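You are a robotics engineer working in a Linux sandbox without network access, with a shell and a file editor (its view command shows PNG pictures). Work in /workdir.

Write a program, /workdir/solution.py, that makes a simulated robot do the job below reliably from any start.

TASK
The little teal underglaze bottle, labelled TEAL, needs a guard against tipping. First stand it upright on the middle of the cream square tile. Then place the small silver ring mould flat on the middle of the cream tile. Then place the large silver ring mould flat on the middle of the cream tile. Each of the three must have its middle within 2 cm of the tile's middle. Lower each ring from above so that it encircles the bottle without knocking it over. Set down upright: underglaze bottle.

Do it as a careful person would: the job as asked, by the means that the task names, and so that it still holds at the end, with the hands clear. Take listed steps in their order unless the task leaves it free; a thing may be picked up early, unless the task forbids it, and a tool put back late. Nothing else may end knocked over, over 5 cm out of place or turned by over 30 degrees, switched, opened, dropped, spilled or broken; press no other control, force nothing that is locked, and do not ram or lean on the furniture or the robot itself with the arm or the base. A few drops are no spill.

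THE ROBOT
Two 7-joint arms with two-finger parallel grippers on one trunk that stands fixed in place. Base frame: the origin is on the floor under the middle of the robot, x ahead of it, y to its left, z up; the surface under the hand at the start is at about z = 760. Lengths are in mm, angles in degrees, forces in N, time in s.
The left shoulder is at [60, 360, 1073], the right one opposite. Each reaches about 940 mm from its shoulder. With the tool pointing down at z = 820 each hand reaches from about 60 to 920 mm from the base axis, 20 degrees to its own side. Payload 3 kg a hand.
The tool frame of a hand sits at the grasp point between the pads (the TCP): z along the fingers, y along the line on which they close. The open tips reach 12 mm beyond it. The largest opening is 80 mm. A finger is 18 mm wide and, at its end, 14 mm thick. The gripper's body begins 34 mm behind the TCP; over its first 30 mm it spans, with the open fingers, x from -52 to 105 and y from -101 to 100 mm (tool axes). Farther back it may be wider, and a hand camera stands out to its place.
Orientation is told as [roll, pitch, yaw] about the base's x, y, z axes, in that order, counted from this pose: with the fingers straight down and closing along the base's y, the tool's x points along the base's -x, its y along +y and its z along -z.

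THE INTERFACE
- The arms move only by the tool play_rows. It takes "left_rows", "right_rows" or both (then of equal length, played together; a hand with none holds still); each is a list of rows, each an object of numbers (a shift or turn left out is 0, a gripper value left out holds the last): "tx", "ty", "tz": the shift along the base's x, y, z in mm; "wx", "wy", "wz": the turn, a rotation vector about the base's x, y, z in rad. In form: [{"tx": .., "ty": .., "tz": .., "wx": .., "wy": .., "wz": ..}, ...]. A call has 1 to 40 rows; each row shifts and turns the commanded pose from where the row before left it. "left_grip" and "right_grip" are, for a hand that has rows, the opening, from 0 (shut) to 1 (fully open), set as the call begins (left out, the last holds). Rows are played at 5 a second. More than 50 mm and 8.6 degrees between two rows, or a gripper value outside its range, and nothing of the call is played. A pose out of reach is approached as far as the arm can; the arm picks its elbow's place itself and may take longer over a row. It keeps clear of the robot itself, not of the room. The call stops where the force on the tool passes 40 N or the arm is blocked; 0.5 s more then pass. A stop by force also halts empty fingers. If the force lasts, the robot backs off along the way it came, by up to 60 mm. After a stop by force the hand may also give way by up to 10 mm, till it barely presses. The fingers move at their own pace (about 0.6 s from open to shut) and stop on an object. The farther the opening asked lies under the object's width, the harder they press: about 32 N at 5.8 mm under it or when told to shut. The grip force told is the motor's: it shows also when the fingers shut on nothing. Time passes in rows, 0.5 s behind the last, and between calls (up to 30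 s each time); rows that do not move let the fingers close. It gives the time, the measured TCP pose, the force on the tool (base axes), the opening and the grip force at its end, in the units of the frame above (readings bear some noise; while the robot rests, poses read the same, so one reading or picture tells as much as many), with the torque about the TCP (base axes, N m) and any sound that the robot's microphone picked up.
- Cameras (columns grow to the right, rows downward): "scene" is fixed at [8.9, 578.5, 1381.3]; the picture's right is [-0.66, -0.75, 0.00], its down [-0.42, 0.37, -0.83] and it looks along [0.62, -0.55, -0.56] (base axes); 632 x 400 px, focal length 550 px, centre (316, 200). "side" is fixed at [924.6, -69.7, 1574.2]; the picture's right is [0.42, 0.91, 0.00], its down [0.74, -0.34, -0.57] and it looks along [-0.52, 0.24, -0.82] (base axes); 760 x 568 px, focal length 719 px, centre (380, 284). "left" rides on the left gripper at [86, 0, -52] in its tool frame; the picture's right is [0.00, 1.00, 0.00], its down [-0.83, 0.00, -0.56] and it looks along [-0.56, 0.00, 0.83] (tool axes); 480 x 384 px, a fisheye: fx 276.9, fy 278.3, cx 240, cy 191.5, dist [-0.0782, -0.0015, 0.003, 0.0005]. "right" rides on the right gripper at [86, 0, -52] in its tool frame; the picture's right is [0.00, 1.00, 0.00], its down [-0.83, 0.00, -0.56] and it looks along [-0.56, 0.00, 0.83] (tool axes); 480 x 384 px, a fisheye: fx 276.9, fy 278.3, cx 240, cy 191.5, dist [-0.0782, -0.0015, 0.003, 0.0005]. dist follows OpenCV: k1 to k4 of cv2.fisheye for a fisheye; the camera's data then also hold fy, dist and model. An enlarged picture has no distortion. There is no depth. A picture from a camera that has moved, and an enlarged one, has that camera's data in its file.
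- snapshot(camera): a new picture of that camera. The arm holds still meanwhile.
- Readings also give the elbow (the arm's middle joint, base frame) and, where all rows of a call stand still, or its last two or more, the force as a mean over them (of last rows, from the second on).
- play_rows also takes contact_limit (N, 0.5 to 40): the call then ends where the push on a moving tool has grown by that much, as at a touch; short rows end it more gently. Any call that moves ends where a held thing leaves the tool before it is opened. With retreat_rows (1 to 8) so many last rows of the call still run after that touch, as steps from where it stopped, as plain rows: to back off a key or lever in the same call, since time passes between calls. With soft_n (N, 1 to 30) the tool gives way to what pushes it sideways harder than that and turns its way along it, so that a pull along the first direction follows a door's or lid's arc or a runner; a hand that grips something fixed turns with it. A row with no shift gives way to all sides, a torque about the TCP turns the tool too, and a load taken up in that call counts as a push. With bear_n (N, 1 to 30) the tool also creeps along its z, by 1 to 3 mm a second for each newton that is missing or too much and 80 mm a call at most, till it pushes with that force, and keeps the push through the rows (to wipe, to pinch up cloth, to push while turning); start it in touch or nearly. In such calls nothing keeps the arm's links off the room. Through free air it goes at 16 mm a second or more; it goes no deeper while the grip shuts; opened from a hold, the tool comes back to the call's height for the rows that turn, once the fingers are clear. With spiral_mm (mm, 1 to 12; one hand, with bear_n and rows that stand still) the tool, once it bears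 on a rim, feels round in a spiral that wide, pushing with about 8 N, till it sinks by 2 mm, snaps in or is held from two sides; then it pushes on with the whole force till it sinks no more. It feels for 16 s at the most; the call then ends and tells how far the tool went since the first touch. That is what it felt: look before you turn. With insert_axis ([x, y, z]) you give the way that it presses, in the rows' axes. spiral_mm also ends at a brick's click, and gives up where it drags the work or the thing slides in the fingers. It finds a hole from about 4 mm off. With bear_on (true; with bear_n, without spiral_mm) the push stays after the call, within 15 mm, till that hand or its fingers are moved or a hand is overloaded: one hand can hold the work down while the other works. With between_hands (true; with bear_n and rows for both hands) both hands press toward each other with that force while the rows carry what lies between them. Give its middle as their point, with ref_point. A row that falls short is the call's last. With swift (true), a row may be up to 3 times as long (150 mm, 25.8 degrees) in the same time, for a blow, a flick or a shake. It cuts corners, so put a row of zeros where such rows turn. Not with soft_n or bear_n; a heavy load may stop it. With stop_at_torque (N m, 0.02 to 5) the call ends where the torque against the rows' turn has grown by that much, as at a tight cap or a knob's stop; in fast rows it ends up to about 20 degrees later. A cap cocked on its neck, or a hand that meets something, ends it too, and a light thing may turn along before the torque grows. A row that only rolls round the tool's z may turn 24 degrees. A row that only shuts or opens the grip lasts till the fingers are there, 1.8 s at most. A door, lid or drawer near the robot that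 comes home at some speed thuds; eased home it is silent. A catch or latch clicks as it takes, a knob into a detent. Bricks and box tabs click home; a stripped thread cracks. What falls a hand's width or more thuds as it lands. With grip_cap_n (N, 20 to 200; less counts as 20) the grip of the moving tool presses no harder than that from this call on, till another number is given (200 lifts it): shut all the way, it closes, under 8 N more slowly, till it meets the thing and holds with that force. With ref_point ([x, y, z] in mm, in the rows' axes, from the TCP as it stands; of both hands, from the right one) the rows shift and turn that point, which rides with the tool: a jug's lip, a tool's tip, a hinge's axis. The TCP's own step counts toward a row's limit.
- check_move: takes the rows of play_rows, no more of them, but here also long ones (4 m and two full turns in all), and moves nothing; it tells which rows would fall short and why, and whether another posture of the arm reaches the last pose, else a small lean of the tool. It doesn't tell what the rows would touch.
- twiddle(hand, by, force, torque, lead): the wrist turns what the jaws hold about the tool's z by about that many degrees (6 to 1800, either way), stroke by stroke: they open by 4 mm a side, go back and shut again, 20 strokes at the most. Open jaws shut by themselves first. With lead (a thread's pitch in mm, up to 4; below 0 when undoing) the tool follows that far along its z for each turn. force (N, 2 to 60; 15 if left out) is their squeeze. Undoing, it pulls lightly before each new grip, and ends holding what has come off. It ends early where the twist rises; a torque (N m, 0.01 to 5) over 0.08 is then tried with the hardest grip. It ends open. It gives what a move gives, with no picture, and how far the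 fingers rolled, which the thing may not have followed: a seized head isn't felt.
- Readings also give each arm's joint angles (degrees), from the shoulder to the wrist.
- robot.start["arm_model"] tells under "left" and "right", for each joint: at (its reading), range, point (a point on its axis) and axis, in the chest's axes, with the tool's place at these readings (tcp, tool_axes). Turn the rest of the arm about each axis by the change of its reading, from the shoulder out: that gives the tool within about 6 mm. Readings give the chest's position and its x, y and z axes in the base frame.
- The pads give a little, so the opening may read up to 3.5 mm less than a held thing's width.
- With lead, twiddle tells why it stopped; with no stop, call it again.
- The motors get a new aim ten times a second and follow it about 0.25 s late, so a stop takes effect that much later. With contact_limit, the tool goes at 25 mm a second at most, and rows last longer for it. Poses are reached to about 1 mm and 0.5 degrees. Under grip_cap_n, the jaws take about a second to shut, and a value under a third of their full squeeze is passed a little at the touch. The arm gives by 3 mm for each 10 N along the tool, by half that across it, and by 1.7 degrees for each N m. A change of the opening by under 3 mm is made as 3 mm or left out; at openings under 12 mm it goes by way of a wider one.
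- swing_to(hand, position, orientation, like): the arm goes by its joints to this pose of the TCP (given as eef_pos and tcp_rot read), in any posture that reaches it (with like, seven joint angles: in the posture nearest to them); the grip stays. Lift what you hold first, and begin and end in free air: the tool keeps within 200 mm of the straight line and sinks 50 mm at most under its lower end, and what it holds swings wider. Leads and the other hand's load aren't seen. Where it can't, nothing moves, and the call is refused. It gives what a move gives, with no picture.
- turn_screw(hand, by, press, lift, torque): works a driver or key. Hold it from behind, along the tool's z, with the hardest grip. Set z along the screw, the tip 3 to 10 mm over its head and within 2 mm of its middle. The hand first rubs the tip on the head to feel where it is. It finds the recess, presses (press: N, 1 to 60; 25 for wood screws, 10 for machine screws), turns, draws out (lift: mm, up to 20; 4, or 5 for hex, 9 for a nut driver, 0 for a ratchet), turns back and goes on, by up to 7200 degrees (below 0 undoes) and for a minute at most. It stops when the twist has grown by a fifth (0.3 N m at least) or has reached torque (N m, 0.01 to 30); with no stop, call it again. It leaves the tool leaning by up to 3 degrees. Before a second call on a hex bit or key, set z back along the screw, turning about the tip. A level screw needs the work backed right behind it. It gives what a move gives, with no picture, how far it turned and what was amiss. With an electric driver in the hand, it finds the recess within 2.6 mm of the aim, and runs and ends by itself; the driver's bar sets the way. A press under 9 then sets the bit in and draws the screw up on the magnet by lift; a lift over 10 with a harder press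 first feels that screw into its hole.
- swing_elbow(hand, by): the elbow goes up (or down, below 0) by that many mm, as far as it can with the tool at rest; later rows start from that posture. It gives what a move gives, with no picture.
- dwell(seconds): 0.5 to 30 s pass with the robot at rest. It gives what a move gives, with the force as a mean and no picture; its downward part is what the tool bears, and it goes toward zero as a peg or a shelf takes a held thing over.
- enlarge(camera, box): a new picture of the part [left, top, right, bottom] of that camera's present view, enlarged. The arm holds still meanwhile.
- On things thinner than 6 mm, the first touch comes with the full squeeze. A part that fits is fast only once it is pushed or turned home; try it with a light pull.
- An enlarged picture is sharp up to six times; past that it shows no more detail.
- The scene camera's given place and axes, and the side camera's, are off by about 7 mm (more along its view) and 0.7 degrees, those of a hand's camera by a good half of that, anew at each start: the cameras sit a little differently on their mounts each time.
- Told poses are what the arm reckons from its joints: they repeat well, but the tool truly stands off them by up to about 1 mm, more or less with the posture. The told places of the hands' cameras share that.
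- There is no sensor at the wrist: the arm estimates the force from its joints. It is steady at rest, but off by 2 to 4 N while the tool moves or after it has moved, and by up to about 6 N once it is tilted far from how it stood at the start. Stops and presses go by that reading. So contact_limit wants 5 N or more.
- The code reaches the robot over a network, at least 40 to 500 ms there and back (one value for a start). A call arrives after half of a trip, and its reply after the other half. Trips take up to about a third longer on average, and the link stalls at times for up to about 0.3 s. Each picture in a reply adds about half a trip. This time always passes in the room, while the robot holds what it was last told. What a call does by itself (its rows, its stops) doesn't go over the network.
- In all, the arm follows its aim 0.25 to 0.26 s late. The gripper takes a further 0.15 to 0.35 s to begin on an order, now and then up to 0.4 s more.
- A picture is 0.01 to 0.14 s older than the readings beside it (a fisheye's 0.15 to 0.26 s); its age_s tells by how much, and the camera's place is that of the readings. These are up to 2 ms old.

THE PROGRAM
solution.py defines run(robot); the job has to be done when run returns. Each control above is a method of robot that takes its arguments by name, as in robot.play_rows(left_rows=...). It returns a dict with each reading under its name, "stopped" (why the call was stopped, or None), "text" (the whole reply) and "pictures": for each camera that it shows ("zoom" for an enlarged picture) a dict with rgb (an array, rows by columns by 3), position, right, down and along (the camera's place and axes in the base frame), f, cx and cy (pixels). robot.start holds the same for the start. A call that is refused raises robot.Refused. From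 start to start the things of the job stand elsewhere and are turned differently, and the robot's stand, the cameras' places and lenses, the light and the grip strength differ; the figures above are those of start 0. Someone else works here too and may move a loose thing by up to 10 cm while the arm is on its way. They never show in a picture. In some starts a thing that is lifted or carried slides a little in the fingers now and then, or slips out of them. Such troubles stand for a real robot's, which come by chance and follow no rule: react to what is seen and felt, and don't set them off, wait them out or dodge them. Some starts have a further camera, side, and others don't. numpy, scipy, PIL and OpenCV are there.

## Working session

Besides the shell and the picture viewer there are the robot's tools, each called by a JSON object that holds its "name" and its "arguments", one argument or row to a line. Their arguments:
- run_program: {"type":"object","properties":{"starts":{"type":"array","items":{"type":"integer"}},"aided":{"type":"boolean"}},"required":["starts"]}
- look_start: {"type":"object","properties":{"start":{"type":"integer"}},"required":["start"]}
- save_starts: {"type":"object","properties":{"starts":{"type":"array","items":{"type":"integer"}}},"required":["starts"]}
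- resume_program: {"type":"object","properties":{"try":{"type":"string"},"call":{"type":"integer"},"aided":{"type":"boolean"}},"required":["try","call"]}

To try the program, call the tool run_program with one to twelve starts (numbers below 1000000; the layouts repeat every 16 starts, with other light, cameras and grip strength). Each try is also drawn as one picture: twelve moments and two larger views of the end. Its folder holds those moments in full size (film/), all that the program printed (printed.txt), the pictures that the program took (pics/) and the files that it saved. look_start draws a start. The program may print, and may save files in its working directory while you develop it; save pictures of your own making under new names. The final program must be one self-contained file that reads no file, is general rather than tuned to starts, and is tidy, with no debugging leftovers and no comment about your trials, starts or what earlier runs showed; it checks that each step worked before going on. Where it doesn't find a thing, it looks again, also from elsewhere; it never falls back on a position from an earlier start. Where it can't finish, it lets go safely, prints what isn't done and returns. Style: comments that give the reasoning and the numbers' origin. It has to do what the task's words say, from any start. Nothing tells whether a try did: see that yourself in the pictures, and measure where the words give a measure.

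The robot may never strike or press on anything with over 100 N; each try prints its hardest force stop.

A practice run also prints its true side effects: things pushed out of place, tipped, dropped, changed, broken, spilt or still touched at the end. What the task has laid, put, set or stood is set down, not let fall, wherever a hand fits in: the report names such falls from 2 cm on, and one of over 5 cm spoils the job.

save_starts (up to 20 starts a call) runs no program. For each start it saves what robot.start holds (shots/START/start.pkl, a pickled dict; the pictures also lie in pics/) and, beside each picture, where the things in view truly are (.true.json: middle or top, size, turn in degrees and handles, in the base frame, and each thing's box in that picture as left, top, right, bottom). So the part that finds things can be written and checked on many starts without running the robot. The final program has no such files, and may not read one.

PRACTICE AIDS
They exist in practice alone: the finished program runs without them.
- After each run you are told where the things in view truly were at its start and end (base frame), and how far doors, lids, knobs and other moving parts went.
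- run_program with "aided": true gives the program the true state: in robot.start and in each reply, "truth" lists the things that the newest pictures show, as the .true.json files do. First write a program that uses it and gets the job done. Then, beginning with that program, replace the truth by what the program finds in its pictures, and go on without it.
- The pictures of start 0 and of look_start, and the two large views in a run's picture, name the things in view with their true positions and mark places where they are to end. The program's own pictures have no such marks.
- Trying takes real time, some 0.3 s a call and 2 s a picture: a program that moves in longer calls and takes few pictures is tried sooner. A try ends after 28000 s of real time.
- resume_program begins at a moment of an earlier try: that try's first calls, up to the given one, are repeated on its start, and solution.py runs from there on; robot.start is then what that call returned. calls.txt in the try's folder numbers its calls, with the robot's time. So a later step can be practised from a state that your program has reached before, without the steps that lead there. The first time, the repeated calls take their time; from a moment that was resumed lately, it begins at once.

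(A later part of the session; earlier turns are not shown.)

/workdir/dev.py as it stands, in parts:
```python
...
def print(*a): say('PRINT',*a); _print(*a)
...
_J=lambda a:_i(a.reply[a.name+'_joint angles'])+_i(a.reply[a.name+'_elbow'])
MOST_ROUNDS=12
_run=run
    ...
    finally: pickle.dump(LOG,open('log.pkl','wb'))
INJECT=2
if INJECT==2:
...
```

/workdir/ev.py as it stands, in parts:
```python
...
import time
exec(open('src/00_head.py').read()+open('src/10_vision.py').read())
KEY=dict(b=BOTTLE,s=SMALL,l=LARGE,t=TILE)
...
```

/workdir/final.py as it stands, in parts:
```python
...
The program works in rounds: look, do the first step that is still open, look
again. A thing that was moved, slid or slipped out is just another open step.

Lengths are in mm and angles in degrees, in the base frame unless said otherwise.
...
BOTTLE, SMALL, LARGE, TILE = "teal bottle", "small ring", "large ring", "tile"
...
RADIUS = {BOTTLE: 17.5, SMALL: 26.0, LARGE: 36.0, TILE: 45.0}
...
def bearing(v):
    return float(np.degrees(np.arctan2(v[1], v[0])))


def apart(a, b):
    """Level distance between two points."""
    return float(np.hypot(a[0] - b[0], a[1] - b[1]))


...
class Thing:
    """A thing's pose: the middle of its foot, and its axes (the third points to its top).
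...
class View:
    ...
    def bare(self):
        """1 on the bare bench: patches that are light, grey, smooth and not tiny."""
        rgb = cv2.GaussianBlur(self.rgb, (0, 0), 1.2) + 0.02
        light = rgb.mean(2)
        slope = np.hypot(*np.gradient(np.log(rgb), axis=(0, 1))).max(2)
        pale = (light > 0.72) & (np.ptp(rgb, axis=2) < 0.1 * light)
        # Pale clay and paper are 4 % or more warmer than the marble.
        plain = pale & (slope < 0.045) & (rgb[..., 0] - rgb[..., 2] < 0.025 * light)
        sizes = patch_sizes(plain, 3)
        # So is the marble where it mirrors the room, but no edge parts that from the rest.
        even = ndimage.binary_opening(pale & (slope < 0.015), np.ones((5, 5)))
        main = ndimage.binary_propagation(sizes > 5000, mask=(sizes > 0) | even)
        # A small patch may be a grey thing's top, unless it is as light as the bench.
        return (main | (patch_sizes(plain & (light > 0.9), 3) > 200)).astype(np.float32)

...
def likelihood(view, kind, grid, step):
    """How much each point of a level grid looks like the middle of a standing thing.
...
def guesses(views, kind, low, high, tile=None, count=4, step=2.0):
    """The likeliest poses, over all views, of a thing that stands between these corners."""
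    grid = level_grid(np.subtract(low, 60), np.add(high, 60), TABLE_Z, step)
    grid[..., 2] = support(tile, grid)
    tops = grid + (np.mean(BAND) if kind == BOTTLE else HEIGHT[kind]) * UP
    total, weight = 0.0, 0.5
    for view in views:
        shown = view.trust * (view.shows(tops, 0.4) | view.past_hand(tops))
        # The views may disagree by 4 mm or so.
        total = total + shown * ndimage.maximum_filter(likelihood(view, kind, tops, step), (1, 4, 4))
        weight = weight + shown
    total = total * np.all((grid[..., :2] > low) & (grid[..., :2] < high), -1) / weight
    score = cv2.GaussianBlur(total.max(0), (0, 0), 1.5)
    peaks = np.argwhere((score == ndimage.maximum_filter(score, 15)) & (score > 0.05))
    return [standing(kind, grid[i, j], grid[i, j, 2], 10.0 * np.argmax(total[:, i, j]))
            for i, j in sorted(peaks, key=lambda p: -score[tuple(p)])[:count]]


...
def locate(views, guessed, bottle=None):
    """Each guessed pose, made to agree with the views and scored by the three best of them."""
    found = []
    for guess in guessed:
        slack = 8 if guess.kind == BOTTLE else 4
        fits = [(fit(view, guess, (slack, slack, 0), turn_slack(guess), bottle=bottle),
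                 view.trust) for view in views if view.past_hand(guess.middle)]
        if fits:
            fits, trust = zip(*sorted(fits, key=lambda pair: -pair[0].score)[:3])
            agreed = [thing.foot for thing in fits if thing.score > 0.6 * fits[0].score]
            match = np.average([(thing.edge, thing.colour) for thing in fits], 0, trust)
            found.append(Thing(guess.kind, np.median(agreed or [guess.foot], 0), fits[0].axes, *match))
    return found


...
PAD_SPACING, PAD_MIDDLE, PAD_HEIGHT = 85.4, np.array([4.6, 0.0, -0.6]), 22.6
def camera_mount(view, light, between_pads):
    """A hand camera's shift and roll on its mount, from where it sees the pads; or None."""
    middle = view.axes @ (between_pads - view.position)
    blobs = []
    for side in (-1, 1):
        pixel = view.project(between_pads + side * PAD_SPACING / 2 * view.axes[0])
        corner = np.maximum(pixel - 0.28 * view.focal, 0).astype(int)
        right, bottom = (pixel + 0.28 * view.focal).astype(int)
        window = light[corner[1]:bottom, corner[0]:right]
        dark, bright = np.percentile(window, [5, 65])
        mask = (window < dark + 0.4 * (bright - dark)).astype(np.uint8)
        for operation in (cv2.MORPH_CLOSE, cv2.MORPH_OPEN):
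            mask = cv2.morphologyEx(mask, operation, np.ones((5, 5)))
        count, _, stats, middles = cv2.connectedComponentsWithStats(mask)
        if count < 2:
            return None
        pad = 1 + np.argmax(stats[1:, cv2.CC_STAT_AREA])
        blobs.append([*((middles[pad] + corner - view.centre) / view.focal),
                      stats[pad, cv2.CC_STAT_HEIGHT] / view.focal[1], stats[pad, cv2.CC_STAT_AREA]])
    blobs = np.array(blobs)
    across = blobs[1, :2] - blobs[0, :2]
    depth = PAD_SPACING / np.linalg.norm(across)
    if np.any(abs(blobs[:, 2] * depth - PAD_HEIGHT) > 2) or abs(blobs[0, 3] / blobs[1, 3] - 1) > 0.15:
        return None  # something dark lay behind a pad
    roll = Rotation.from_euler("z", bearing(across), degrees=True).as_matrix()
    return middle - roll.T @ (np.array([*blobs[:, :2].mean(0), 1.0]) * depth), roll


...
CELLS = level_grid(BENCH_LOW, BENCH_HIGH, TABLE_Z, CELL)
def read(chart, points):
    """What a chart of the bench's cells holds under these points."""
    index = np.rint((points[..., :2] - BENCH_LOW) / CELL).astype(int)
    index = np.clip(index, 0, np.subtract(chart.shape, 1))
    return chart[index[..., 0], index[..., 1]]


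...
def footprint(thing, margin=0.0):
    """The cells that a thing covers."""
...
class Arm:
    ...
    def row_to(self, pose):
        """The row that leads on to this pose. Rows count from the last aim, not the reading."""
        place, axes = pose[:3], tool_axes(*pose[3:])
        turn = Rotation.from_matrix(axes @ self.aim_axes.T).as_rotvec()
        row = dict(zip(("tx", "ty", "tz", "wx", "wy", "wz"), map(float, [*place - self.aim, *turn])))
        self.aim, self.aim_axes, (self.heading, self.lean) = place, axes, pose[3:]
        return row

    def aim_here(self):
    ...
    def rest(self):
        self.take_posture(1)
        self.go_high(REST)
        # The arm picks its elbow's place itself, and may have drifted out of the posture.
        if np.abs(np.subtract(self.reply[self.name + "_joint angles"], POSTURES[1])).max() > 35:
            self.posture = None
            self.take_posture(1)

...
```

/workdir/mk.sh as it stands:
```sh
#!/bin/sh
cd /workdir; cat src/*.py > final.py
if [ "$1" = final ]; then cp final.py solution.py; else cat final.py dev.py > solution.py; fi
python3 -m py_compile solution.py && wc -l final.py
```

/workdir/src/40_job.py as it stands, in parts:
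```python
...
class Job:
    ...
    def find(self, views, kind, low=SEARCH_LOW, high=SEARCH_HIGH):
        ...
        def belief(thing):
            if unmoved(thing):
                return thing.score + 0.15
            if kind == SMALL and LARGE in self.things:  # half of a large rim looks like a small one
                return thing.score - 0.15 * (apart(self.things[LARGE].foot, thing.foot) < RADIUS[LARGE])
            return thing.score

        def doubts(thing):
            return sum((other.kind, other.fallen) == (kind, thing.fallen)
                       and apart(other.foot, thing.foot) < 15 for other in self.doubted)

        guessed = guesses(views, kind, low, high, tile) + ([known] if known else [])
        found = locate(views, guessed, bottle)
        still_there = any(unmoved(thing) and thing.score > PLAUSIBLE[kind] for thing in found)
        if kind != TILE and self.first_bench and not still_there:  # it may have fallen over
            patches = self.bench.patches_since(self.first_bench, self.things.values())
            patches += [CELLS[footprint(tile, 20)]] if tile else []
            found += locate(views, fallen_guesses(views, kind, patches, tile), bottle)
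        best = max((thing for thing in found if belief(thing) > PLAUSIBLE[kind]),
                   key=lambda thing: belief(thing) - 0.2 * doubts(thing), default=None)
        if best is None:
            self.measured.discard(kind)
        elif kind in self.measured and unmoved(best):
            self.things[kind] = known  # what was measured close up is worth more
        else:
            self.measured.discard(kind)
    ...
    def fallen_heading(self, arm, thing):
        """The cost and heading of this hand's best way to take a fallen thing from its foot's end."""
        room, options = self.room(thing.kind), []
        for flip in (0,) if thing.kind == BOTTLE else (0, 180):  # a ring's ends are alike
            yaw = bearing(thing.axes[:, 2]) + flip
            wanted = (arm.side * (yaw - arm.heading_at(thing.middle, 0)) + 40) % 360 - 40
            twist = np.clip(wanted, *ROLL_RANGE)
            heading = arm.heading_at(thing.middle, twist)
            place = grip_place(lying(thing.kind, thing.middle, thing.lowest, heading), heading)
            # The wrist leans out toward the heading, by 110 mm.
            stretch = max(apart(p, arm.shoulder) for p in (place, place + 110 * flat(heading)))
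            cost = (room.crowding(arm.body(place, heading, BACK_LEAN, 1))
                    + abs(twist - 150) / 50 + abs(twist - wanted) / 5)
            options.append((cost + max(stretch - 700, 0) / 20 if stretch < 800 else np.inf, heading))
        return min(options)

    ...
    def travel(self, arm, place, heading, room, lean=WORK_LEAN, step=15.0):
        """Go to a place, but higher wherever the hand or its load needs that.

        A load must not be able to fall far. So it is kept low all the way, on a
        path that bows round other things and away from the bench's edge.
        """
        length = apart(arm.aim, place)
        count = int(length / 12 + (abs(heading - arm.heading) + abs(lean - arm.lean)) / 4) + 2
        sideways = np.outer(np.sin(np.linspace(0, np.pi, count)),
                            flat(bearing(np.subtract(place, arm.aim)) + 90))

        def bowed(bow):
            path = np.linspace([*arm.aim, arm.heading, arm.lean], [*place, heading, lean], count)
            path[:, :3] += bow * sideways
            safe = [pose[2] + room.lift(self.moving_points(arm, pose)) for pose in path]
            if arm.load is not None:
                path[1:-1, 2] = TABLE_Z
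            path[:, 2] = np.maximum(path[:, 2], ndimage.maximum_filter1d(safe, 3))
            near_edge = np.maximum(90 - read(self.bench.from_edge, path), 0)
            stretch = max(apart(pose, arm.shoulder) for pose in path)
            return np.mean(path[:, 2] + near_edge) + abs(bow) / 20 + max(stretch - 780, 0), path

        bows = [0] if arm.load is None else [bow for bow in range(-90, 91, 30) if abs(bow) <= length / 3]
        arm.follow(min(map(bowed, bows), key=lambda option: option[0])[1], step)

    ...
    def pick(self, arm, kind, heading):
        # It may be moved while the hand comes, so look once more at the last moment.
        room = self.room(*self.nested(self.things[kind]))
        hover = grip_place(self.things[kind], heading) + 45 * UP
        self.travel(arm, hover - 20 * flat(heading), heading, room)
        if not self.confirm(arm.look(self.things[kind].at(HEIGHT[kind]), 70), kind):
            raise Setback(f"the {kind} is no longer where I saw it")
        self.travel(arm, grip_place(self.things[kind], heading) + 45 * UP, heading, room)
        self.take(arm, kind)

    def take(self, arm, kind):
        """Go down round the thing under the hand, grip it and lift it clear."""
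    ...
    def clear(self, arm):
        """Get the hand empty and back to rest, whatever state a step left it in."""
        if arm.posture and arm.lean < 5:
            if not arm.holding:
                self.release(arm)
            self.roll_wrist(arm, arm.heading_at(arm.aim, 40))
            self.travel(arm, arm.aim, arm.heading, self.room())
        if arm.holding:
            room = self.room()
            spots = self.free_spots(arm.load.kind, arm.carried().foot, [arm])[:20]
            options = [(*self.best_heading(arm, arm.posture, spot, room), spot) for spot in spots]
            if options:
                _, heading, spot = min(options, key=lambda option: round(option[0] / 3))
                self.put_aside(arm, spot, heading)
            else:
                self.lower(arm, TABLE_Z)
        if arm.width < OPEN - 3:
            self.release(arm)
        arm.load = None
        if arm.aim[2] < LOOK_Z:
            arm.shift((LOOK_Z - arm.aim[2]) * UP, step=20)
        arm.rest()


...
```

```bash
cd /workdir && python3 - <<'E'
def sub(p,pairs):
    s=open(p).read()
    for a,b in pairs:
        assert s.count(a)==1,(p,a,s.count(a))
        s=s.replace(a,b)
    open(p,'w').write(s)
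sub('src/00_head.py',[("""again. A thing that was moved, slid or slipped out is just another open step.
""","""again. A thing that was moved, slid or slipped out is just another open step;
one that fell on its side is stood up first.
""")])
sub('src/10_vision.py',[
("""        # The views may disagree by 4 mm or so.
        total = total + shown * ndimage.maximum_filter(likelihood(view, kind, tops, step), (1, 4, 4))
        weight = weight + shown
""","""        # The views may disagree by 4 mm or so.
        near = ndimage.maximum_filter(likelihood(view, kind, tops, step), (1, 4, 4))
        total, weight = total + shown * near, weight + shown
"""),
("""            match = np.average([(thing.edge, thing.colour) for thing in fits], 0, trust)
            found.append(Thing(guess.kind, np.median(agreed or [guess.foot], 0), fits[0].axes, *match))
""","""            foot = np.median(agreed or [guess.foot], 0)
            match = np.average([(thing.edge, thing.colour) for thing in fits], 0, trust)
            found.append(Thing(guess.kind, foot, fits[0].axes, *match))
"""),
("""    blobs = []
    for side in (-1, 1):""","""    pads = []
    for side in (-1, 1):"""),
("""        blobs.append([*((middles[pad] + corner - view.centre) / view.focal),
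                      stats[pad, cv2.CC_STAT_HEIGHT] / view.focal[1], stats[pad, cv2.CC_STAT_AREA]])
    blobs = np.array(blobs)
    across = blobs[1, :2] - blobs[0, :2]
    depth = PAD_SPACING / np.linalg.norm(across)
    if np.any(abs(blobs[:, 2] * depth - PAD_HEIGHT) > 2) or abs(blobs[0, 3] / blobs[1, 3] - 1) > 0.15:
        return None  # something dark lay behind a pad
    roll = Rotation.from_euler("z", bearing(across), degrees=True).as_matrix()
    return middle - roll.T @ (np.array([*blobs[:, :2].mean(0), 1.0]) * depth), roll""",
"""        pads.append(((middles[pad] + corner - view.centre) / view.focal,
                     stats[pad, cv2.CC_STAT_HEIGHT] / view.focal[1], stats[pad, cv2.CC_STAT_AREA]))
    places, tallness, areas = map(np.array, zip(*pads))
    across = places[1] - places[0]
    depth = PAD_SPACING / np.linalg.norm(across)
    if np.any(abs(tallness * depth - PAD_HEIGHT) > 2) or abs(areas[0] / areas[1] - 1) > 0.15:
        return None  # something dark lay behind a pad
    roll = Rotation.from_euler("z", bearing(across), degrees=True).as_matrix()
    return middle - roll.T @ (np.array([*places.mean(0), 1.0]) * depth), roll"""),
("""        # So is the marble where it mirrors the room, but no edge parts that from the rest.
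""","""        # The marble is as warm where it mirrors the room, but no edge parts that from the rest.
"""),
])
sub('src/30_arm.py',[
("""        row = dict(zip(("tx", "ty", "tz", "wx", "wy", "wz"), map(float, [*place - self.aim, *turn])))
        self.aim, self.aim_axes, (self.heading, self.lean) = place, axes, pose[3:]
        return row
""","""        shift = place - self.aim
        self.aim, self.aim_axes, (self.heading, self.lean) = place, axes, pose[3:]
        return dict(zip(("tx", "ty", "tz", "wx", "wy", "wz"), map(float, [*shift, *turn])))
"""),
])
sub('src/40_job.py',[
("""            if kind == SMALL and LARGE in self.things:  # half of a large rim looks like a small one
                return thing.score - 0.15 * (apart(self.things[LARGE].foot, thing.foot) < RADIUS[LARGE])
            return thing.score
""","""            large = self.things.get(LARGE)
            if kind == SMALL and large and apart(large.foot, thing.foot) < RADIUS[LARGE]:
                return thing.score - 0.15  # half of a large rim looks like a small one
            return thing.score
"""),
("""            patches += [CELLS[footprint(tile, 20)]] if tile else []
""","""            if kind == BOTTLE and tile:  # on the tile it makes no patch of its own
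                patches.append(CELLS[footprint(tile, 20)])
"""),
('''"""The cost and heading of this hand's best way to take a fallen thing from its foot's end."""''',
 '''"""The cost and heading of this hand's best way to take a fallen thing along its axis."""'''),
("""            options.append((cost + max(stretch - 700, 0) / 20 if stretch < 800 else np.inf, heading))
""","""            cost += max(stretch - 700, 0) / 20 if stretch < 800 else np.inf
            options.append((cost, heading))
"""),
("""            # The wrist leans out toward the heading, by 110 mm.
""","""            # The wrist leans out toward the heading by 110 mm; the arm's model lets it reach 800.
"""),
("""        bows = [0] if arm.load is None else [bow for bow in range(-90, 91, 30) if abs(bow) <= length / 3]
""","""        widest = 0 if arm.load is None else length / 3
        bows = [bow for bow in range(-90, 91, 30) if abs(bow) <= widest]
"""),
("""        if arm.posture and arm.lean < 5:
""","""        if arm.posture and arm.lean < 5:  # it was sent for a fallen thing
"""),
("""        self.take(arm, kind)
        self.clear(arm)
""","""        self.take(arm, kind)
        self.clear(arm)  # back at its working lean, the hand holds the thing upright
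"""),
])
E
sed -i 's/^INJECT=2/INJECT=0/; s/MOST_ROUNDS=12/MOST_ROUNDS=12/' dev.py; ./mk.sh; awk 'length>100{print FILENAME": "FNR": "length}' src/*.py
python3 - <<'E'
# unused names check
import ast,re
s=open('/workdir/final.py').read(); t=ast.parse(s)
names=set()
for n in ast.walk(t):
    if isinstance(n,(ast.FunctionDef,ast.ClassDef)): names.add(n.name)
    elif isinstance(n,ast.Name) and isinstance(n.ctx,ast.Store): names.add(n.id)
    elif isinstance(n,ast.Attribute) and isinstance(n.ctx,ast.Store): names.add(n.attr)
    elif isinstance(n,ast.alias): names.add(n.asname or n.name)
print([n for n in names if len(re.findall(r'\b'+n+r'\b',s))<2])
E
grep -n -i -E "trial|start [0-9]|earlier run|debug|truth|todo|open\(" final.py
```

```text
1437 final.py
['run']
```

```bash
cd /workdir && ./mk.sh final && cmp final.py solution.py && cp final.py final_v3.py && md5sum solution.py
```

```text
1437 final.py
5bb24c01ff58798412d57468b3111751  solution.py
```

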